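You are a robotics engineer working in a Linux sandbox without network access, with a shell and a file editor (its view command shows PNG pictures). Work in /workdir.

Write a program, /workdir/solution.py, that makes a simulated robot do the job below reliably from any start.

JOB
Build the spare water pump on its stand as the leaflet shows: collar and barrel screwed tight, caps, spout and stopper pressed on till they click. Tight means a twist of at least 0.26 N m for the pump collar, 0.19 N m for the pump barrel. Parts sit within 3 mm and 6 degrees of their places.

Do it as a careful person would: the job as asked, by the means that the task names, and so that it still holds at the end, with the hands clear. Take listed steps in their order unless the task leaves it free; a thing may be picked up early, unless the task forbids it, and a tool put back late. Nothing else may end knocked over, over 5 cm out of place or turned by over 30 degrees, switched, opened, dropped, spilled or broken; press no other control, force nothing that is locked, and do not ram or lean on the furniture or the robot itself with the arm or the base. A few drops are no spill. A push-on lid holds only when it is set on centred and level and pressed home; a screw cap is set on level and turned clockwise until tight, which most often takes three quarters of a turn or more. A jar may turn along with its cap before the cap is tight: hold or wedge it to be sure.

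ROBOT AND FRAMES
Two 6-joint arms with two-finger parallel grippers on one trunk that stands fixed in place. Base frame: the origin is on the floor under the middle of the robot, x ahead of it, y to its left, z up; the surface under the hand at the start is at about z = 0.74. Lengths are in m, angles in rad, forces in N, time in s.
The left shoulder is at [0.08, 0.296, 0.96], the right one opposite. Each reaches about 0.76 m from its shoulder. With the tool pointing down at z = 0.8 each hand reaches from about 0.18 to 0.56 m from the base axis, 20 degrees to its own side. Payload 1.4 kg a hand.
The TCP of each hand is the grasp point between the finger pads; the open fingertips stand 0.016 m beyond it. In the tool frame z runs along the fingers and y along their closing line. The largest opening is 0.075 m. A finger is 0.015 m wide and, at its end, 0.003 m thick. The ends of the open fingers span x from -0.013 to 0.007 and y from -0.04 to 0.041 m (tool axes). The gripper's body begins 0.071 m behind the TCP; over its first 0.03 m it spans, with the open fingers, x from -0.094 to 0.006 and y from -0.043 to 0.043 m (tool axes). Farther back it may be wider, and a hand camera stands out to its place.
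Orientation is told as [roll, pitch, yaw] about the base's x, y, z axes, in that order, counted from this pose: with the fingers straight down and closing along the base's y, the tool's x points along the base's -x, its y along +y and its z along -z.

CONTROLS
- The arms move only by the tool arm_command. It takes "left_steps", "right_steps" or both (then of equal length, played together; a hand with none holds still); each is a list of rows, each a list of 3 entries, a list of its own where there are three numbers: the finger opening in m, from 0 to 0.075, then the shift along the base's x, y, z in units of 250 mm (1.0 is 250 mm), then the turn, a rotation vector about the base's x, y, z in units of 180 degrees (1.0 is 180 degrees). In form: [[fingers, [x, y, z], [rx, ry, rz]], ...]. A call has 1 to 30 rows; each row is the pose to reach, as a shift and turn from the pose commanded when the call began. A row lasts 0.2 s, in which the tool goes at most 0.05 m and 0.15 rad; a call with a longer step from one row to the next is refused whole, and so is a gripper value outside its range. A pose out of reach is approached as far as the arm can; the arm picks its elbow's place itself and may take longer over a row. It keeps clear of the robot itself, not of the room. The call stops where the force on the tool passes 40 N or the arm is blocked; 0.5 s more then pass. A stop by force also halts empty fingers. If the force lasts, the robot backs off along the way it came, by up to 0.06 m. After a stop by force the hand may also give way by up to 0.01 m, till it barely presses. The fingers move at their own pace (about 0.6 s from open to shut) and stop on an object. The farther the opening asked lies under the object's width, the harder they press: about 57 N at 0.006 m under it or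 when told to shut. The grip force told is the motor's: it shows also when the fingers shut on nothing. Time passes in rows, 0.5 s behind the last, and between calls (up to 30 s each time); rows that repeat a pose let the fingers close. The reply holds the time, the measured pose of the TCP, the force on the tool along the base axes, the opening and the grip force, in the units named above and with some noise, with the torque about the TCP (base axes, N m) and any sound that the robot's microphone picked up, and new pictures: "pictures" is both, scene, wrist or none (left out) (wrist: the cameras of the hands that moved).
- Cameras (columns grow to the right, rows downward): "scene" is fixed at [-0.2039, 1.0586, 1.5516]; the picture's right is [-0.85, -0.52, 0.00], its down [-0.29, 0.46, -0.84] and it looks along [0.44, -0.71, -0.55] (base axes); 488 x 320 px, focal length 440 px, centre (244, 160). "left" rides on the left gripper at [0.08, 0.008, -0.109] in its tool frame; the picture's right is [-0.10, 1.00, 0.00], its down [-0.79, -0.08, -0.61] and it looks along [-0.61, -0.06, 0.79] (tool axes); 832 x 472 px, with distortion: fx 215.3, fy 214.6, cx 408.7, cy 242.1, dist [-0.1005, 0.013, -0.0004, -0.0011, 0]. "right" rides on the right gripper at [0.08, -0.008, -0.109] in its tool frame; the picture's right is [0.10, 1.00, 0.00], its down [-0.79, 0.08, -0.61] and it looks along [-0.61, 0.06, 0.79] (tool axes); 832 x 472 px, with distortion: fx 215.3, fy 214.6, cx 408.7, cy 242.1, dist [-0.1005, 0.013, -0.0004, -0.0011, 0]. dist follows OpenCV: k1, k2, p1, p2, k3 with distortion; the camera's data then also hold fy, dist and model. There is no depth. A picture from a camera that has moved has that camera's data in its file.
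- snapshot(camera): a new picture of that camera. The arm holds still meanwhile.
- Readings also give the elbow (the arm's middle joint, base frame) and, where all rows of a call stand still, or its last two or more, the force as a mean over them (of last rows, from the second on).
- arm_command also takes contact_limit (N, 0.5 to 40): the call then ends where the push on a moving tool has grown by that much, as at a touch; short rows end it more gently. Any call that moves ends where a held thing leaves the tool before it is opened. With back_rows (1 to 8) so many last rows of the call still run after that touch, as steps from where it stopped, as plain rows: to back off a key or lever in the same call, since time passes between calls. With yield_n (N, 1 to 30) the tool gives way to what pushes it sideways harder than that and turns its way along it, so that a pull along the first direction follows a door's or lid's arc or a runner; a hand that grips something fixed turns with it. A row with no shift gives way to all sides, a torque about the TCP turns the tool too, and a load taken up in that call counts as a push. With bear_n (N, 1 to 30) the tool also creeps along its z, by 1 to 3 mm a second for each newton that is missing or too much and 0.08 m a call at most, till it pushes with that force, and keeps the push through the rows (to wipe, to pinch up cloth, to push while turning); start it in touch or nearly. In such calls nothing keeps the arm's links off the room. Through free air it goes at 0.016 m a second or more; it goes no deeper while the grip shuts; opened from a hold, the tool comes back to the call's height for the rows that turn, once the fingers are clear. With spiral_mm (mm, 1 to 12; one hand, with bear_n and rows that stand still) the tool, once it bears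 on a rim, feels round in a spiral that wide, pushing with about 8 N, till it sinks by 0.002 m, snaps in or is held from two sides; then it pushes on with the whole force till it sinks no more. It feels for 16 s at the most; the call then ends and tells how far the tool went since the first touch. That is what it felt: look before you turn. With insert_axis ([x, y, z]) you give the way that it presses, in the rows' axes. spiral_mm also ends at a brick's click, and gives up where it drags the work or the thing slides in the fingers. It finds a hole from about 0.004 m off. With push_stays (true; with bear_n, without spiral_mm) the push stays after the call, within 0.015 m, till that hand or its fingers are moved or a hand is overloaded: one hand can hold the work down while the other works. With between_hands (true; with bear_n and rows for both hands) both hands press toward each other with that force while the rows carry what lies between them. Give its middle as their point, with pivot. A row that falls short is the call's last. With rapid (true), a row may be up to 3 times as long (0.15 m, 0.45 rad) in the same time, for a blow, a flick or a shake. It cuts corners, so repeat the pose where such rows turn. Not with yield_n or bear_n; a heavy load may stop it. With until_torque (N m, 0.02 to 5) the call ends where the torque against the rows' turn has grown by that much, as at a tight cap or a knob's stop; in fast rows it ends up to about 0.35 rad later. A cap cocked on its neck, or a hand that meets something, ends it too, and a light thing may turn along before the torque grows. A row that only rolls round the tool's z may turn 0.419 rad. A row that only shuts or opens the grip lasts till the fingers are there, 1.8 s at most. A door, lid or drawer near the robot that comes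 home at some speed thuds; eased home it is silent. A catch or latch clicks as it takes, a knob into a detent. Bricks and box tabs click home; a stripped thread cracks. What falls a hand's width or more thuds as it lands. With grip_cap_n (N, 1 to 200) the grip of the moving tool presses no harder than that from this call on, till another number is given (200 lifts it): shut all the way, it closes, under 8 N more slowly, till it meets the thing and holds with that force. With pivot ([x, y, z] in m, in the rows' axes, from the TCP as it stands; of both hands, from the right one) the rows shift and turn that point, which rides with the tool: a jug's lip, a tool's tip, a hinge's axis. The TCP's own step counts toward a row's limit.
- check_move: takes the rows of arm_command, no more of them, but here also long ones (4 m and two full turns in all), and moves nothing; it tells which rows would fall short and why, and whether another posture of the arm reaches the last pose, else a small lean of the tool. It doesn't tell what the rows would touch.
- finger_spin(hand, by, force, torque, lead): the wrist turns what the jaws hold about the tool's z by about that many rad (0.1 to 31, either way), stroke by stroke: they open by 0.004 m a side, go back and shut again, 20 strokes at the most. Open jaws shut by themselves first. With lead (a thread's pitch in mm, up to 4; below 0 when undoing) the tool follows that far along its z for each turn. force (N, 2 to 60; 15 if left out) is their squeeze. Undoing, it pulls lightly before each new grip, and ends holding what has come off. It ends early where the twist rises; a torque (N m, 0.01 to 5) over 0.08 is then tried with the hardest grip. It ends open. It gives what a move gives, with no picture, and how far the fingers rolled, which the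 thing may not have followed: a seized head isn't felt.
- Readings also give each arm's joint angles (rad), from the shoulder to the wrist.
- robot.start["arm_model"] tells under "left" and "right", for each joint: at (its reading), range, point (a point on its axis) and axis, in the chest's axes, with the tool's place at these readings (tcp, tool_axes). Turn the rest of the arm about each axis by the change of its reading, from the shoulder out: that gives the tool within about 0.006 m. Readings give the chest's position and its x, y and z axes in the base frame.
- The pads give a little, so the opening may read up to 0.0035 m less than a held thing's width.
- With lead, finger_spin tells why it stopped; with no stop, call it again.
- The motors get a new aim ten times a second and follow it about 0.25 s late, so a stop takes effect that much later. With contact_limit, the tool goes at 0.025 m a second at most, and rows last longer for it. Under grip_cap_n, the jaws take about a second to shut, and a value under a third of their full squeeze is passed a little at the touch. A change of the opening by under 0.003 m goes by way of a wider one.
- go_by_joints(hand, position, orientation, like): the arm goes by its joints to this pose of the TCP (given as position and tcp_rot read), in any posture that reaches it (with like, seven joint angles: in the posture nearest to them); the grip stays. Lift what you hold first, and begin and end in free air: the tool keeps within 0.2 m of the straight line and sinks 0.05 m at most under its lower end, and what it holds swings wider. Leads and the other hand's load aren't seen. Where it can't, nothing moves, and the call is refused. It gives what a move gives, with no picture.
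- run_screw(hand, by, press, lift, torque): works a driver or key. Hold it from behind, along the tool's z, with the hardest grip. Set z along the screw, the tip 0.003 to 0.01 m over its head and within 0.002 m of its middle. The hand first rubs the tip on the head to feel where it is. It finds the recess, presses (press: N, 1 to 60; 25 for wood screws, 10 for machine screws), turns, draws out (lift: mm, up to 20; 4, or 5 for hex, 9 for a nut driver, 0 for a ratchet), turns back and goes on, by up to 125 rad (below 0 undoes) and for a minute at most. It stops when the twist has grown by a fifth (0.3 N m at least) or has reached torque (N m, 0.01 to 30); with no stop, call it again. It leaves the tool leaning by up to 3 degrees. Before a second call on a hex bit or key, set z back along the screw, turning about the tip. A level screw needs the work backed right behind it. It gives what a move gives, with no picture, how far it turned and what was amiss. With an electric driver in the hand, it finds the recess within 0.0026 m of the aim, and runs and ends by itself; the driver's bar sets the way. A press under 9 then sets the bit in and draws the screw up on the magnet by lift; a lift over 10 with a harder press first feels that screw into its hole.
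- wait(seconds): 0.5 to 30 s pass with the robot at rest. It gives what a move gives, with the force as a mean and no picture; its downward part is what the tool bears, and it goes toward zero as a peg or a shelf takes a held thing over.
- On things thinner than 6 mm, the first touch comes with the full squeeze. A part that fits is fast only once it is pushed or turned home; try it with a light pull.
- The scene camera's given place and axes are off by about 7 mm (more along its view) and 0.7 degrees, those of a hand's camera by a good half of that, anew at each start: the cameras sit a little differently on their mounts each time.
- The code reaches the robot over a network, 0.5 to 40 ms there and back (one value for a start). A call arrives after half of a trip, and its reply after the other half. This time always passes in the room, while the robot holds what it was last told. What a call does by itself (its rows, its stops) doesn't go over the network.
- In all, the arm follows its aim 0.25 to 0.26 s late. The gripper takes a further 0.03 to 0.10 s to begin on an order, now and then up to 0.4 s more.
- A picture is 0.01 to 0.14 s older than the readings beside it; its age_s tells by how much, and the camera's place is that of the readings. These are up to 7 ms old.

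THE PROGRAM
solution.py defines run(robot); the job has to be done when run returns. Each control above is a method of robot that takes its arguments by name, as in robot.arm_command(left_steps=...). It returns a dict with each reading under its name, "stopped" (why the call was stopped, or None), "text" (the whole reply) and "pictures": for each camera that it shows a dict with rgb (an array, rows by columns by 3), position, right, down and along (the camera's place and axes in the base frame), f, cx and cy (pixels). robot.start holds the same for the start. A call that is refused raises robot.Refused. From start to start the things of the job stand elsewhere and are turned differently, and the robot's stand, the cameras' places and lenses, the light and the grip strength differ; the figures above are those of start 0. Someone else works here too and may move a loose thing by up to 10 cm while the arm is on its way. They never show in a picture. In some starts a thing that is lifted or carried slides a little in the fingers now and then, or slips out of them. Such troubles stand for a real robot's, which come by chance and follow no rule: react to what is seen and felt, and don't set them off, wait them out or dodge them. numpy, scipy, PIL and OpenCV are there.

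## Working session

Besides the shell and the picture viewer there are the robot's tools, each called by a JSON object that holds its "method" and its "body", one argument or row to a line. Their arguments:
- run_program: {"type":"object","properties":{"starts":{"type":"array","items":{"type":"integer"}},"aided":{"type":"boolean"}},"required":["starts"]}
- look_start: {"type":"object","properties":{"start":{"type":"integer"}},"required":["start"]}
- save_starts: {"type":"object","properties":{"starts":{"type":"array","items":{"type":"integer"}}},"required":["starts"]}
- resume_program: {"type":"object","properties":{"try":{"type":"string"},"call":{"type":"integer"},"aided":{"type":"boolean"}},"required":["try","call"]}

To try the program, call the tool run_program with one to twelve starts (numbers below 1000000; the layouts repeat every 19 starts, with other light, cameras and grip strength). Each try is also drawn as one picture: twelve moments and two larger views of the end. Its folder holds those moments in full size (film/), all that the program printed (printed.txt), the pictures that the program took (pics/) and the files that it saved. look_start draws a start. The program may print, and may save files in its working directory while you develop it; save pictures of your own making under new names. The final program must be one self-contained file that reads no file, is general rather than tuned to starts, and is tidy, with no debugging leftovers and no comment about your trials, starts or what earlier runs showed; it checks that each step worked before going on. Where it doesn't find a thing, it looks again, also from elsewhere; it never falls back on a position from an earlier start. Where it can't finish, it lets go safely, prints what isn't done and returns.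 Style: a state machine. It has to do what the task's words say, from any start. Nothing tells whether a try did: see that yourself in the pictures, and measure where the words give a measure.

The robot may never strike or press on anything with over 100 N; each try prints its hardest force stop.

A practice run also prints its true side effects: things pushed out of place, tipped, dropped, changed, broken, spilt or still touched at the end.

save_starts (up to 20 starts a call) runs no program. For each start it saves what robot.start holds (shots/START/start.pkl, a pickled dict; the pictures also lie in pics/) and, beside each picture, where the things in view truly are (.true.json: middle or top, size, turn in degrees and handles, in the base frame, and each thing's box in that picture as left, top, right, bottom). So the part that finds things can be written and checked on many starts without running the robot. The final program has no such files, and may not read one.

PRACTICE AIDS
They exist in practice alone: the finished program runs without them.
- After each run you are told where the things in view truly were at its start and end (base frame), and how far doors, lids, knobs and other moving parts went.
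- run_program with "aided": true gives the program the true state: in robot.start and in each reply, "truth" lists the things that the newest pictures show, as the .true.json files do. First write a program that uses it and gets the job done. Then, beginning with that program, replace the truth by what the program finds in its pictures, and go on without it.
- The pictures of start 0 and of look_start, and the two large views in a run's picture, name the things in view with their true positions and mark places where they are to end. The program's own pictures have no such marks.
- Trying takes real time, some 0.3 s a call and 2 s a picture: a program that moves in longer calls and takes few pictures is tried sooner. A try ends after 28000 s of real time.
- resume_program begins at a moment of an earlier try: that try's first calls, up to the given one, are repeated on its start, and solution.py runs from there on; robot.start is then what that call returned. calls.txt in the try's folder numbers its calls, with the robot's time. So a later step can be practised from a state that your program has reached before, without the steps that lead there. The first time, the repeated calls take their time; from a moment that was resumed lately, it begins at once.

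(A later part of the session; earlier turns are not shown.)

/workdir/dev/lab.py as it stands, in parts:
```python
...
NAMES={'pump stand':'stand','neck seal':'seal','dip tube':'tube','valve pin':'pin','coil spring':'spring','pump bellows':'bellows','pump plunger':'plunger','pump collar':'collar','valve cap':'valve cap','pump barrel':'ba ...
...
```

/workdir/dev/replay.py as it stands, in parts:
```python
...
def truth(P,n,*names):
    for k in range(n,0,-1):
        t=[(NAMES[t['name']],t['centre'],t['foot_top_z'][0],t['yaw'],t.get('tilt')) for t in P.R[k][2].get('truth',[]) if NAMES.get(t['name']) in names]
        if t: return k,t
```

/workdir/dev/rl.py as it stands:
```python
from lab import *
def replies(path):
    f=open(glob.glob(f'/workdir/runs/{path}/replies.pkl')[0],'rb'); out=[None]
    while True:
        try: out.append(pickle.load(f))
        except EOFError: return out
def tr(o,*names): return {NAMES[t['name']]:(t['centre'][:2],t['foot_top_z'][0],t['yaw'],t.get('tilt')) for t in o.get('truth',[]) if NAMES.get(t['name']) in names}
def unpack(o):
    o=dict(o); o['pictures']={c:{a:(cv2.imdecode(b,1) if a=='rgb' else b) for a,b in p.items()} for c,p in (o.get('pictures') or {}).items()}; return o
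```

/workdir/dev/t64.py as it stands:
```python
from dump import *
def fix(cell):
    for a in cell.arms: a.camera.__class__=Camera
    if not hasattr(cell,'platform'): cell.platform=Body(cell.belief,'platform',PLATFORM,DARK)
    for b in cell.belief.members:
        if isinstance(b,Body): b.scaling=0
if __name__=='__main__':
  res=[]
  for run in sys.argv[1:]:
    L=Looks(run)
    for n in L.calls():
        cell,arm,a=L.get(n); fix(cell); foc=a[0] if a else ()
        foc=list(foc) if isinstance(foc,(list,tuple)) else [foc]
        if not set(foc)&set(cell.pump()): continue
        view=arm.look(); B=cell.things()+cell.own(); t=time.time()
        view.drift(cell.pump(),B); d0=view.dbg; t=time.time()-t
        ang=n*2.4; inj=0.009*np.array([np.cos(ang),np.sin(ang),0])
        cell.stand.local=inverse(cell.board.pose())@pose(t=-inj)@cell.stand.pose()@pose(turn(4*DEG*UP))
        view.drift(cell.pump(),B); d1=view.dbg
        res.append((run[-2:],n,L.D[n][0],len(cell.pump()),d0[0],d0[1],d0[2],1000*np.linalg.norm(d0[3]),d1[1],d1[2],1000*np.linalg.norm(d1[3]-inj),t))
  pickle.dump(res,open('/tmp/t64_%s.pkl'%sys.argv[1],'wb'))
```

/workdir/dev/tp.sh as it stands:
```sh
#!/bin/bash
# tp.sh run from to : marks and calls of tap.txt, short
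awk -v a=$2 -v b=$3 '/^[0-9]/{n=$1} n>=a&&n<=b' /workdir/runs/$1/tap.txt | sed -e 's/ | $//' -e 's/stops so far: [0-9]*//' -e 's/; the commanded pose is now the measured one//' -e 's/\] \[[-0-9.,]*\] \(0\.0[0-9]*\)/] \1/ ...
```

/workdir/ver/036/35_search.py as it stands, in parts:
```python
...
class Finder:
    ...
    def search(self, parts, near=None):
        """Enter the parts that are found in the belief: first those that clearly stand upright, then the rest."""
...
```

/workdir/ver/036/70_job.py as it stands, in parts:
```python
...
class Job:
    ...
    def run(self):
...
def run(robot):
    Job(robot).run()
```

```bash
cd /workdir/dev; cat t71.py; cat t70.py; cat /tmp/dump.txt
```

```text
from replay import *
def show(run,name,lo,hi):
    R=replies(run); n=0; T={}
    for l in open(f'/workdir/runs/{run}/tap.txt'):
        if l[0].isdigit():
            n=int(l.split()[0]); f=[w for w in l.split('|')[0].split() if w.startswith('[')]
            for t in R[n][2].get('truth',[]): T[NAMES.get(t['name'])]=t; T['n',NAMES.get(t['name'])]=n
            if f: fz=f[1]
        elif lo<=n<=hi and l.split()[1] in('see','glide','rock','PRINT','take'):
            TP=true_poses([T[k] for k in(name,'collar')]); d=1000*(TP[name]-TP['collar']@SOCKETS[name])[:3,3]; d[2]=1000*(TP[name][2,3]-0.749-STEPS[name].seat)
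            w=l[3:].strip(); s=re.search(r'seat\S* t\S*',w); sc=re.search(r'colla (\S*)',w); sp=re.search(name[:5]+r' (\S*)',w); ih=re.search(r'inhand.*',w)
            print(n,w[:5],*([sc and sc[1],sp and sp[1],ih and ih[0][6:]] if w[:3]=='see' else [fz]),s[0][4:] if s else w[5:60],'| %.0f,%.0f,%.0f t%d'%(*d,T[name]['tilt']) if n-T['n',name]<2 else '')
if __name__=='__main__': show(sys.argv[1],sys.argv[2],int(sys.argv[3]),int(sys.argv[4]))
from t64 import *
def zoom(L,n,name,size=300,gain=1.8,k=1.25):
    cell,arm,a=L.get(n); fix(cell); p=cell.parts[name]; view=arm.look()
    try: cell.study(arm,view,[p])
    except Exception as e: print(e)
    c=carry(p.pose(),p.middle); h=int(k*p.size*view.focal[0]/np.linalg.norm(c-view.camera.place())+4); px=view.pixels(c)
    im=cv2.getRectSubPix(view.image,(2*h,2*h),tuple(np.rint(px)-0.5)); im=cv2.resize(np.uint8(np.clip(im*float(gain),0,255)),(size,size),interpolation=cv2.INTER_CUBIC)
    top=(view.pixels(carry(p.pose(),2.2*p.middle))-np.rint(px)+h+0.5)*size/2/h
    cv2.circle(im,tuple(int(v) for v in top),3,(0,255,255),-1)
    cv2.putText(im,'%s %d t%s'%(L.run[-2:],n,L.truth(n).get(name,L.truth(n-1).get(name,{})).get('tilt')),(3,14),0,0.5,(255,255,0)); return im
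```

View /workdir/runs/036_start66/film.png

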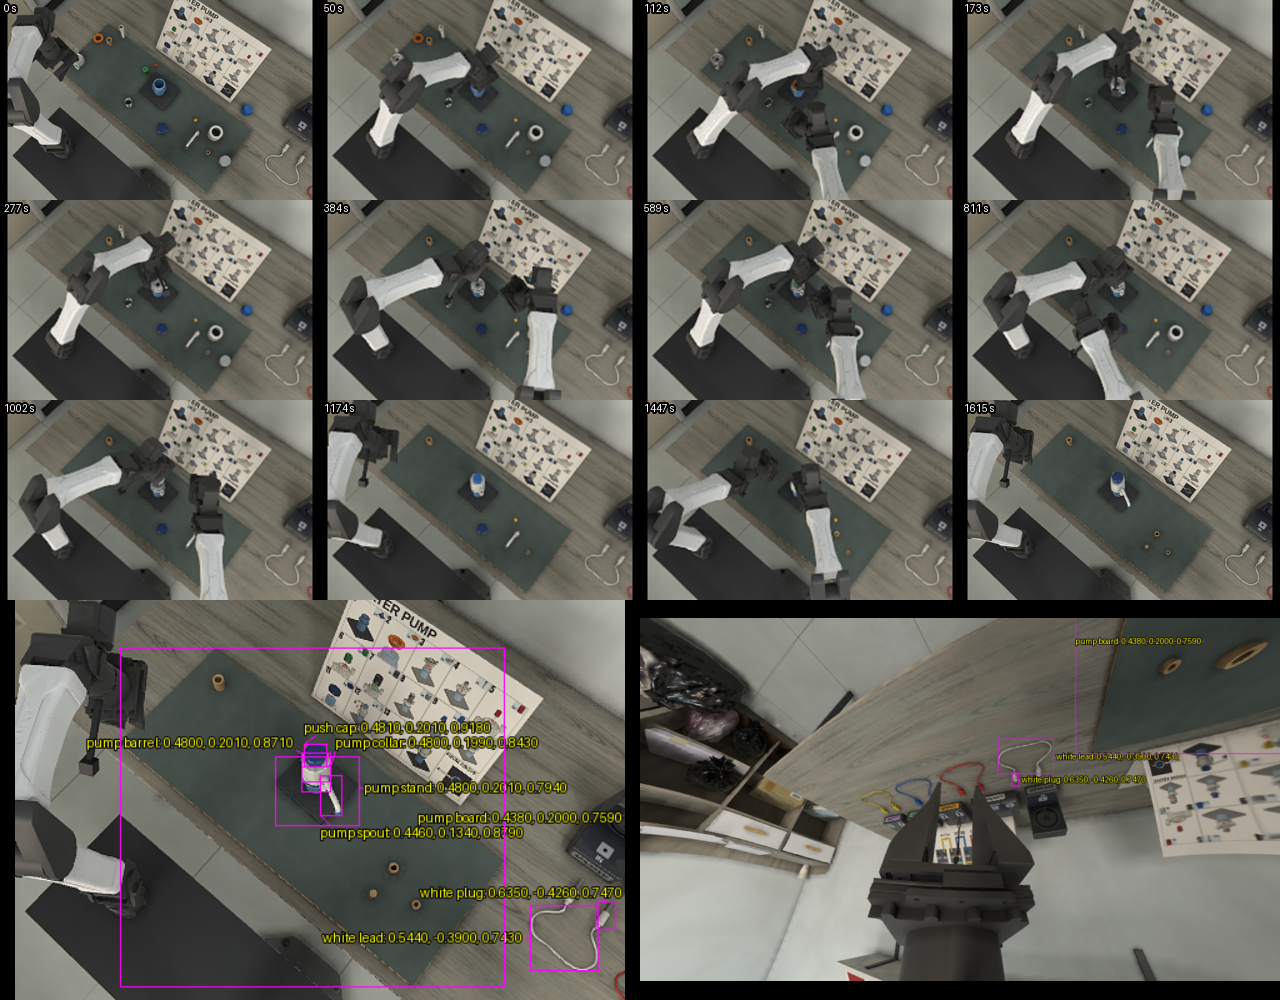

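```bash
cd /workdir/dev; cat > t81.py <<'EOF'
from replay import *
def show(run):
    R=replies(run); n=0; T={}; on=False; out=''; last=None
    for l in open(f'/workdir/runs/{run}/tap.txt'):
        if l[0].isdigit():
            n=int(l.split()[0])
            for t in R[n][2].get('truth',[]): T[NAMES.get(t['name'])]=t; T['n',NAMES.get(t['name'])]=n
        elif 'STATE' in l: on='fit bellows' in l; last=None; out+=' ||' if on else ''
        elif on and l.startswith('## see') and 'seat' in l:
            s=re.search(r'seat\((\S*)\) t(\S*)',l); b=np.array(eval(s[1])); c=lambda k:np.array(T[k]['centre'])*1000
            last=' B%.1f,%.1f,%.0f T%.0f,%.0f,%.0f t%d S%.0f,%.0f,%.0f t%d'%(*b,*(c('bellows')-c('stand'))[:2],c('bellows')[2]-19.85-846,T['bellows']['tilt'],*(c('spring')-c('stand'))[:2],1000*T['spring']['foot_top_z'][1]-846,T['spring']['tilt']) if 'spring' in T else ' ?'
        elif on and l.split()[1] in('glide','rock'):
            s=re.search(r'seat\((\S*)\)',l)
            if last: out+=last+' :'; last=None
            out+=' %s%.0f'%(l[3],eval(s[1])[2]) if s else ' ?'
    print(run[-2:],out)
for r in sorted(glob.glob('/workdir/runs/03[56]_*')): show(r.split('/')[-1])
EOF
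python t81.py
```

```text
54  || B0.4,-1.0,37 T0,-1,36 t1 S-2,0,35 t0 : g36 r35 r36 r36 r36 || B-1.0,-0.0,36 T-2,0,35 t1 S-1,1,35 t0 : g28 g20 g14 g9 g1
55  || B0.3,-0.6,37 T0,-1,37 t1 S1,1,35 t0 : g30 g21 g12 g5 g-0
56  || B0.2,1.2,36 T3,1,36 t178 S0,-1,35 t0 : g35 g35 r36 r36 r36 r36 || B0.7,2.1,38 T3,2,37 t177 S1,-1,35 t0 : g36 r36 r36 r36 r38 || B0.2,0.5,37 T2,0,37 t177 S1,1,35 t0 : g36 g36 r36 r36 r36 r36 || B-0.2,1.0,39 T-2,0,38 t179 S1,0,35 t0 : g36 g36 r36 r35 r35 r36 || B0.4,-0.1,36 T-1,0,36 t180 S-1,-1,35 t0 : g35 g35 r36 r35 r36 r36 || B0.1,1.1,35 T-1,1,35 t180 S-1,-1,35 t0 : g36 r36 r36 r36 r36 || B-0.6,-0.2,37 T-3,1,38 t179 S-1,-1,35 t0 : g34 g34 r34 r34 r34 r34 || B-0.6,0.1,38 T-2,0,38 t179 S-2,-1,35 t0 : g35 r36 r35 r35 r35 || B0.3,-0.2,37 T-1,0,37 t179 S-2,0,35 t0 : g36 r35 r35 r35 r36 || B-0.3,0.4,37 T-1,1,36 t179 S-2,0,35 t0 : g36 r36 r36 r36 r36 || B0.5,-0.5,36 T-1,0,36 t178 S-2,0,35 t0 : g35 r35 r36 r36 r36 || B-0.2,-0.0,38 T-1,0,37 t179 S-2,0,35 t0 : g36 r36 r36 r36 r36 || B-0.2,0.2,36 T0,1,35 t180 S-1,1,35 t0 : g35 r35 r35 r35 r35 || B0.5,-1.0,38 T1,-1,37 t180 S-1,1,35 t0 : g35 g35 r35 r36 r36 r36
57  || B0.0,-0.9,37 T0,-1,36 t0 S2,-1,35 t0 : g29 g22 g14 g5 g1
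58  || B-0.5,-0.6,38 T-1,-1,37 t0 S-1,-2,35 t0 : g35 g35 r35 r29 g18 g10 g1 g1
59  || B-1.0,1.1,39 T-3,0,39 t0 S0,-1,35 t0 : g31 g23 g16 g9 g2 g-0
60  || B-0.1,-1.1,37 T0,-1,36 t1 S0,-1,35 t0 : g36 g35 r28 g14 g5 g1
61  || B-1.0,-0.6,36 T-1,-1,35 t1 S0,-1,35 t0 : g35 r31 g22 g15 g9 g1
62  || B0.3,0.6,38 T0,1,38 t1 S1,-1,35 t0 : g35 r28 g19 g9 g0
63  || B-0.8,0.0,37 T-1,0,36 t0 S1,-1,35 t0 : g36 g35 r36 r36 r36 r29 g19 g10 g3 g1
64  || B-0.7,-0.3,37 T-1,-1,37 t0 S1,-2,35 t0 : g31 g22 g14 g6 g0
65  || B-0.3,-0.7,38 T-1,-1,37 t0 S-1,-1,35 t0 : g36 r27 g18 g7 g1
56  || B-0.1,0.7,36 T-1,1,36 t1 S0,0,35 t0 : g35 g36 r32 g23 g13 g5 g1
66  || B-1.0,-0.3,36 T0,0,35 t1 S-1,0,35 t0 : g36 g36 r36 r36 r36 r36 || B-1.0,0.4,37 T-1,1,37 t1 S-1,1,35 t0 : g35 g35 r35 r34 r28 g20 g12 g9 g9 r4 g0
67  || B0.2,1.1,38 T0,1,38 t1 S1,1,35 t0 : g35 g35 r28 g18 g11 g1 g0
69  || B-0.2,0.6,37 T-1,1,36 t1 S-1,1,35 t0 : g35 g35 r24 g15 g6 g0
70  || B0.9,0.3,35 T1,0,34 t0 S1,0,35 t0 : g30 g22 g13 g5 g1
73  || B-1.1,0.0,36 T-2,0,36 t1 S-1,-1,35 t0 : g35 g35 r26 g16 g6 g0 || B-0.6,0.6,36 T-1,0,35 t1 S-1,-1,35 t0 : g35 g35 r30 g21 g14 g9 g1
74  || B-0.2,-0.7,36 T0,0,35 t0 S-1,-1,35 t0 : g35 g36 r36 r29 g20 g11 g2 g1
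75  || B0.3,0.2,36 T1,2,37 t1 S1,-1,35 t0 : g35 r35 r35 r35 r35 || B-0.2,-0.9,36 T1,0,37 t0 S-1,-1,35 t0 : g35 g35 r36 r35 r35 r35 || B-0.0,-0.1,39 T0,1,39 t0 S-1,-1,35 t0 : g34 g37 r30 g21 g12 g8 g8 r4 g0
76  || B-0.4,0.6,39 T0,0,38 t0 S1,-2,35 t0 : g36 r29 g21 g10 g2 g1
78  || B0.2,-0.7,35 T0,-1,34 t0 S0,-2,35 t0 : g35 g35 r35 r35 r35 r35 || B0.5,0.5,38 T1,0,37 t1 S2,0,35 t0 : g35 g26 g16 g9 g8 r3 g1
80  || B0.2,0.7,38 T0,0,37 t0 S0,-1,35 t0 : g35 g35 r28 g18 g9 g0
82  || B-0.9,0.6,34 T-1,1,33 t0 S-1,0,35 t0 : g36 g36 r36 r36 r29 g21 g12 g3 g1
```

```bash
cd /workdir/dev; ./tp.sh 036_start56 92 114 150; echo; ./tp.sh 036_start73 294 308 150
```

```text
92 left_=3 [0.3839,0.0393,0.8523] [0.5,-1.0,-0.8] 0.0742
## STATE screw collar
93 left_=8 [0.383,0.0405,0.8801] [-0.9,2.4,-1.3] 0.0742
94 left_=25 [0.3774,0.0386,0.8835] [3.9,-2.2,-0.2] 0.0742
95 left_=1 [0.377,0.0393,0.8835] [1.9,-1.4,-0.3] 0.0742
## see l finge 0.55 stand 0.22 colla 0.79 push  0.55 sprin 0.55 valve 0.64 pin 0.87  seat(0.1,0.1,5.2) t0.3
97 left_=18 [0.3812,0.0382,0.8543] [-0.6,0.8,0.2] 0.0742
## settle (0.1,-0.2,1.4) lag (-0.0,-0.4,0.4)
98 left_=3 grip_=50 [0.3803,0.0385,0.8541] [-1.7,1.6,-0.4] 0.0558
99 left_=29 until=0.3 [0.3825,0.0376,0.8544] [-0.4,-0.2,3.1] 0.0556
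100 left_=2 [0.3824,0.0384,0.8543] [-3.4,3.1,0.2] 0.0556
101 left_=3 [0.3828,0.0382,0.8545] [1.0,-0.2,0.2] 0.0744
## STATE screw collar
102 left_=8 [0.3834,0.0392,0.8819] [-0.9,-0.7,-1.3] 0.0744
103 left_=25 [0.3724,0.0391,0.8811] [0.6,-1.5,0.0] 0.0743
104 left_=1 [0.3726,0.0396,0.881] [1.7,-2.5,-0.4] 0.0744
## see l finge 0.49 stand 0.25 colla 0.82 push  0.53 sprin 0.55 valve 0.62  seat(0.1,0.3,3.6) t0.5
106 left_=20 [0.3678,0.0324,0.8546] [3.7,0.7,0.1] 0.075
## PRINT Setback: something is in the way of the left hand.
## STATE recover collar
107 left_=3 [0.3695,0.0325,0.8545] [2.9,-1.8,0.2] 0.0745
108 left_=3 [0.3695,0.0327,0.8544] [0.3,0.7,0.2] 0.0745
109 left_=9 [0.3687,0.0333,0.8897] [-3.0,1.1,-2.3] 0.0744
110 left_=18 [0.2921,0.4629,1.0185] [1.1,0.5,0.1] 0.0744
## STATE screw collar
111 left_=17 [0.3828,0.0406,0.8908] [-1.7,2.4,0.0] 0.0744
## see l finge 0.46 holde 0.31 stand 0.21 colla 0.83 spout 0.66 sprin 0.81 barre 0.62  seat(0.0,0.2,3.5) t0.5
## PRINT Setback: the collar stands otherwise than it seemed.
## STATE recover collar
113 left_=17 [0.2915,0.4611,1.0187] [2.0,1.5,0.6] 0.0744
## STATE screw collar
114 left_=17 [0.3829,0.04,0.8911] [-4.0,2.6,0.0] 0.0744

294 left_=9 [0.3718,-0.0258,0.9234] [2.9,-2.8,2.7] 0.0391
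## glide  seat(1.8,-1.5,35.3) t1.0 inhand(-1.2,0.0,8.7) p11.9
295 left_=9 [0.3711,-0.0259,0.9233] [-2.2,1.7,2.6] 0.0391
## glide  seat(1.2,-1.8,35.3) t1.3 inhand(-1.2,0.0,8.7) p11.9
296 left_=29 [0.3699,-0.0243,0.914] [-0.7,1.0,-1.3] 0.0391
## rock  seat(-0.8,0.9,25.8) t0.5 inhand(-1.2,0.0,8.7) p11.9
297 left_=10 [0.3713,-0.0249,0.9038] [3.1,-3.4,0.6] 0.0391
## glide  seat(0.8,0.3,15.6) t0.1 inhand(-1.2,0.0,8.7) p11.9
298 left_=9 [0.3708,-0.0257,0.8939] [-1.0,0.8,0.4] 0.0391
## glide  seat(0.4,-0.3,5.7) t0.1 inhand(-1.2,0.0,8.7) p11.9
299 left_=9 [0.3713,-0.0253,0.8882] [0.4,-0.6,1.6] 0.0391
## glide  seat(1.1,0.1,0.1) t0.5 inhand(-1.2,0.0,8.7) p11.9
300 left_=1 [0.3715,-0.0252,0.8885] [-0.2,0.6,0.4] 0.0391
301 left_=3 [0.3715,-0.0251,0.8885] [-0.8,0.2,-1.0] 0.0581
302 left_=11 [0.372,-0.0256,0.9312] [0.7,-2.0,0.9] 0.0581
## STATE check bellows
## see l finge 0.75 holde 0.13 stand 0.14 colla 0.77 bello 0.60 spout 0.58 plung 0.58  seat(0.7,-0.3,0.0) t1.0
## see r finge 0.95 stand 0.42 colla 0.66 bello 0.35 push  0.65  seat(2.4,-2.5,-4.0) t1.2
## PRINT Setback: the bellows doesn't sit right.
## STATE recover bellows
305 left_=1 [0.3721,-0.0255,0.9311] [1.2,-2.8,1.1] 0.0581
306 left_=3 [0.3718,-0.0253,0.9314] [-1.5,0.7,0.1] 0.0723
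307 left_=5 [0.3727,-0.0255,0.9508] [-2.5,3.4,-1.8] 0.0723
308 left_=20 [0.2898,0.4599,1.0196] [2.2,0.6,0.9] 0.0723
```

```bash
cd /workdir/dev; python t71.py 036_start66 spout 530 606; python t71.py 036_start69 spout 528 556
```

```text
531 see r 0.64 0.66 (-1.0,-0.1,11.7) p43.7  finge 0.73 holde 0.58 colla 0.64 spout 0.66 stand 0.52 | -25,-207,-52 t1
533 see r 0.81 0.58 (-1.0,-0.1,11.5) p43.3 (-7.7,-11.8,42.7) t1.4 | -9,-13,41 t1
535 see l 0.48 0.52 (-0.8,-0.1,11.3) p43.4 (-7.1,-12.4,42.7) t1.3 | -9,-13,41 t1
538 see l 0.50 0.47 (-0.7,-0.1,11.2) p43.5 (0.4,0.5,15.1) t0.2 | -1,2,15 t0
539 see r 0.73 0.65 (-0.8,-0.1,11.2) p43.4 (-1.1,1.4,15.7) t0.3 | -1,2,15 t0
543 see l 0.50 0.46 (-0.7,-0.1,11.2) p43.4 (-0.4,-0.3,14.9) t0.1 | -2,1,14 t1
544 see r 0.72 0.64 (-0.8,-0.1,11.2) p43.4 (-1.5,0.6,15.0) t0.1 | -2,1,14 t1
548 see l 0.49 0.48 (-0.8,-0.1,11.2) p43.4 (-0.3,-0.3,14.4) t0.2 | -1,1,14 t1
549 see r 0.75 0.66 (-0.8,-0.1,11.2) p43.4 (-1.4,0.7,14.7) t0.1 | -1,1,14 t1
553 glide [-0.1,-0.2,-0.4] (1.5,1.3,13.1) t0.9 | -0,2,12 t1
554 glide [1.9,1.4,1.6] (1.7,1.4,14.8) t0.9 | -0,2,14 t1
555 rock  [-2.8,-2.3,-0.4] (1.1,3.1,12.7) t0.6 | 1,4,13 t1
556 glide [-1.4,-1.1,1.1] (2.3,3.4,12.6) t1.2 | 1,4,12 t1
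557 rock  [4.1,4.0,1.9] (1.5,2.4,13.2) t1.0 | -1,4,12 t1
558 rock  [4.4,4.4,1.5] (2.8,1.9,13.4) t1.0 | 1,3,12 t1
559 rock  [3.7,3.7,1.5] (0.4,0.8,12.8) t0.5 | -0,1,12 t0
560 rock  [-0.3,0.6,1.0] (3.6,0.2,12.7) t0.8 | 3,1,12 t1
560 PRINT [-0.3,0.6,1.0]  Setback: the spout doesn't go in. | 3,1,12 t1
565 see r 0.76 0.52 (-0.9,-0.1,10.7) p43.3 (-8.2,-11.4,26.3) t0.7 | -8,-10,25 t2
567 see l 0.45 0.48 (-1.1,-0.0,11.3) p43.3 (-7.4,-10.9,25.7) t0.9 | -8,-10,25 t2
570 see l 0.50 0.53 (-1.1,-0.0,11.3) p43.3 (0.4,-0.6,12.5) t0.2 | -1,0,13 t1
571 see r 0.71 0.66 (-1.1,-0.1,11.4) p43.4 (-0.8,-0.0,13.2) t0.3 | -1,0,13 t1
575 glide [4.4,5.4,1.0] (-0.0,1.1,13.1) t0.5 | -1,0,12 t0
576 glide [0.7,0.2,-0.1] (2.0,0.6,12.8) t0.8 | 0,0,12 t1
577 rock  [1.0,-0.5,0.5] (1.0,1.4,12.5) t0.8 | -1,1,12 t0
578 rock  [-3.0,-2.8,-0.6] (0.1,0.6,13.9) t0.6 | -2,0,14 t0
579 rock  [0.9,0.8,-0.2] (-0.5,-0.0,14.0) t0.5 | -2,0,14 t0
580 rock  [-3.2,-4.1,-1.9] (1.4,0.6,14.3) t0.6 | -0,0,14 t0
580 PRINT [-3.2,-4.1,-1.9]  Setback: the spout doesn't go in. | -0,0,14 t0
585 see r 0.78 0.52 (-0.8,-0.0,11.1) p43.3 (-7.9,-8.1,28.2) t0.3 | -8,-8,27 t1
587 see l 0.51 0.52 (-0.7,-0.0,11.0) p43.4 (-7.2,-9.0,28.1) t0.4 | -8,-8,28 t1
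589 see l 0.48 0.48 (-0.6,-0.0,11.0) p43.5 (0.3,-0.2,16.0) t0.1 | 0,0,16 t0
590 see r 0.71 0.67 (-0.6,-0.1,10.9) p43.5 (0.3,-0.5,16.2) t0.1 | 0,0,16 t0
594 glide [-0.4,-0.7,0.6] (2.0,3.4,12.8) t1.6 | 1,4,11 t1
595 rock  [-2.1,-1.8,0.0] (0.0,2.2,12.6) t0.8 | -1,3,12 t0
596 rock  [-0.7,-0.8,0.9] (1.7,1.1,12.4) t0.8 | -0,1,12 t1
597 rock  [6.2,6.0,2.1] (2.3,2.9,13.3) t1.2 | 2,2,12 t1
598 rock  [-5.2,-6.3,-2.7] (0.1,0.4,11.4) t0.4 | -0,0,12 t0
599 glide [5.1,4.2,3.8] (0.5,0.3,11.5) t0.8 | 0,0,11 t0
600 rock  [-2.6,-3.8,-1.5] (0.1,-0.6,4.5) t0.1 | -1,0,5 t1
601 glide [-1.2,-2.6,1.3] (0.2,-0.2,0.7) t0.2 | -1,0,1 t0
602 glide [-0.7,-0.9,-0.3] (-0.1,-0.4,0.4) t0.3 | -1,0,-0 t0
605 see l 0.49 0.50 None (0.3,-0.6,-0.3) t0.3 | -1,0,-0 t0
606 see r None 0.41 None (0.0,-0.1,0.0) t0.5 | -1,0,-0 t0
606 PRINT [-4.7,-3.9,-0.6]  The spout is in place. | -1,0,-0 t0
530 see r 0.79 0.87 (-3.9,-0.2,27.8) p11.9  finge 0.72 colla 0.79 barre 0.75 spout 0.87 stand 0.52 | 87,-216,-49 t1
532 see r 0.76 0.61 (-3.9,-0.1,27.2) p12.0 (-8.3,3.4,38.2) t0.7 | -10,4,38 t1
535 PRINT [-3.4,-0.2,-0.1]  The stand has shifted. | -10,4,39 t1
535 see l 0.43 0.40 (-3.8,-0.2,26.7) p12.4 (-10.0,-1.3,39.1) t0.7 | -10,4,39 t1
538 see l 0.47 0.36 (-3.8,-0.1,26.9) p12.2 (1.4,1.6,15.4) t0.3 | 0,6,15 t1
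539 see r 0.74 0.73 (-3.9,-0.2,26.6) p12.0 (1.8,4.5,15.6) t0.5 | 0,6,15 t1
543 see l 0.46 0.31 (-3.9,-0.2,26.7) p12.0 (0.5,-0.2,15.1) t0.1 | -2,2,15 t0
544 see r 0.76 0.71 (-3.9,-0.2,26.7) p11.9 (0.4,0.5,15.2) t0.0 | -2,2,15 t0
548 glide [-1.6,-1.0,0.7] (0.7,2.7,11.4) t1.0 | -1,3,12 t1
549 glide [0.8,0.1,3.3] (1.2,2.3,11.2) t1.2 | -1,3,12 t1
550 rock  [-1.2,-0.9,-0.6] (-0.3,-0.3,4.1) t0.2 | -1,-0,5 t0
551 glide [1.4,0.6,2.5] (-0.1,0.8,-0.2) t0.3 | -1,1,1 t0
552 glide [0.4,0.6,1.8] (-0.3,0.8,-1.1) t0.4 | -1,-0,-0 t0
555 see l 0.47 0.33 None (0.0,0.8,-0.8) t0.2 | -1,-0,-0 t0
556 see r 0.87 0.71 None (0.1,0.1,-0.9) t0.3 | -1,-0,-0 t0
556 PRINT [-1.2,-1.8,-1.8]  The spout is in place. | -1,-0,-0 t0
```

```bash
cd /workdir; awk 'length>120{print FILENAME":"FNR": "length}' src/*.py | sed 's/src\///' | tr '\n' ';'; echo; python -m pyflakes --version 2>&1 | head -1; python -m pycodestyle --version 2>&1 | head -1; cat dev/t50.py | head -30; python - <<'EOF'
import re,glob,collections
s=''.join(open(f).read() for f in sorted(glob.glob('/workdir/src/*.py')))
import ast
t=ast.parse(s)
names=[n.name for n in ast.walk(t) if isinstance(n,(ast.FunctionDef,ast.ClassDef))]
names+=[x.id for n in ast.walk(t) if isinstance(n,ast.Assign) for tg in n.targets for x in ast.walk(tg) if isinstance(x,ast.Name) and x.id.isupper()]
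names+=[x.attr for n in ast.walk(t) if isinstance(n,ast.Assign) for tg in n.targets for x in ast.walk(tg) if isinstance(x,ast.Attribute)]
for n in sorted(set(names)):
    if len(re.findall(r'\b'+n+r'\b',s))<2: print('unused',n)
EOF
```

```text
20_parts.py:72: 129;20_parts.py:75: 147;20_parts.py:79: 143;20_parts.py:80: 180;20_parts.py:82: 130;20_parts.py:84: 125;30_vision.py:131: 124;35_search.py:55: 122;35_search.py:81: 123;35_search.py:82: 123;35_search.py:185: 129;35_search.py:190: 121;35_search.py:202: 123;35_search.py:241: 121;50_hand.py:90: 122;50_hand.py:187: 121;50_hand.py:228: 122;50_hand.py:305: 124;50_hand.py:337: 122;60_plan.py:36: 124;60_plan.py:52: 123;60_plan.py:96: 121;60_plan.py:122: 121;60_plan.py:188: 131;60_plan.py:277: 129;60_plan.py:326: 121;60_plan.py:374: 129;60_plan.py:395: 121;60_plan.py:402: 125;60_plan.py:420: 128;60_plan.py:425: 122;60_plan.py:450: 122;70_job.py:278: 121;
python3.13: No module named pyflakes
python3.13: No module named pycodestyle
from t25 import *
keep={}
S=Finder.search
def search(self,parts,near=None): keep['f']=self; S(self,parts,near)
Finder.search=search
n,name=int(sys.argv[1]),sys.argv[2]
cell,shots,truth=stock(n); F=keep['f']; b=cell.parts[name]; print(b.pose()[:3,2:].T); b.known=False; B=cell.board.pose(); wrong=b.local
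T=tposes(truth)[name]; print('true',(B@T)[:3,3])
for i,rest in enumerate(b.rests):
    print(i,[carry(B,s)[:2].round(2).tolist() for s in F.spots(b,carry(rest,b.middle)[2]-3*MM) if F.vacant(s,0)][:14])
    for f in sorted(F.finds(b,[rest],None),key=merit)[-3:]: print('  ',round(f.score,2),carry(B@f.place,b.middle))
f=F.best(b,b.rests[0],T[:3,3]*[1,1,0]); print(f.score,carry(B@f.place,b.middle),(B@f.place)[:3,2])
ims=[]
for b.local in (f.place,wrong):
  for s,_ in F.witnesses(b,carry(b.local,b.middle))[:3]:
        ims.append(crop(s.view,b,[b],half=30,size=240)); v=copy.copy(s.view); v.image=np.dstack([s.likeness(b)]*3); ims.append(crop(v,b,[],half=30,gain=1,size=240))
sheet(ims,6)
unused __len__
unused wrap
```

```bash
cd /workdir/dev; cat replay.py; cat rl.py; cat /tmp/dump.txt; ps aux | grep dump.py | head -1 | cut -c1-80
```

```text
import os,sys,glob,pickle,time
from lab import *
import lab
from rl import replies,unpack
class Stop(BaseException): pass
class Player:
    class Refused(Exception): pass
    def __init__(s,run,stop):
        s.R=replies(run); s.n=0; s.stop=stop; s.start=s.R[0] or None
        f=glob.glob(f'/workdir/runs/{run}/start.pkl')
        s.start=unpack(pickle.load(open(f[0],'rb'))) if f else load_start(int(run.split('start')[1]))
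    def __getattr__(s,name):
        def f(**kw):
            s.n+=1
            if s.n>s.stop or s.n>=len(s.R): raise Stop
            assert s.R[s.n][0]==name,(s.n,name,s.R[s.n][0])
            return unpack(s.R[s.n][2])
        return f
def version(v):
    G={'__name__':'v'}
    for f in sorted(glob.glob(f'/workdir/ver/{v}/*.py' if v else '/workdir/src/*.py')): exec(compile(open(f).read(),f,'exec'),G)
    return G
def rep(run,stop,hook=None,v='run'):
    G=version(run[:3] if v=='run' else v); P=Player(run,stop); job=G['Job'](P); job.G=G
    if hook: hook(job,P)
    try: job.run()
    except Stop: pass
    return job,P
def truth(P,n,*names):
    for k in range(n,0,-1):
        t=[(NAMES[t['name']],t['centre'],t['foot_top_z'][0],t['yaw'],t.get('tilt')) for t in P.R[k][2].get('truth',[]) if NAMES.get(t['name']) in names]
        if t: return k,t
from lab import *
def replies(path):
    f=open(glob.glob(f'/workdir/runs/{path}/replies.pkl')[0],'rb'); out=[None]
    while True:
        try: out.append(pickle.load(f))
        except EOFError: return out
def tr(o,*names): return {NAMES[t['name']]:(t['centre'][:2],t['foot_top_z'][0],t['yaw'],t.get('tilt')) for t in o.get('truth',[]) if NAMES.get(t['name']) in names}
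def unpack(o):
    o=dict(o); o['pictures']={c:{a:(cv2.imdecode(b,1) if a=='rgb' else b) for a,b in p.items()} for c,p in (o.get('pictures') or {}).items()}; return o
```

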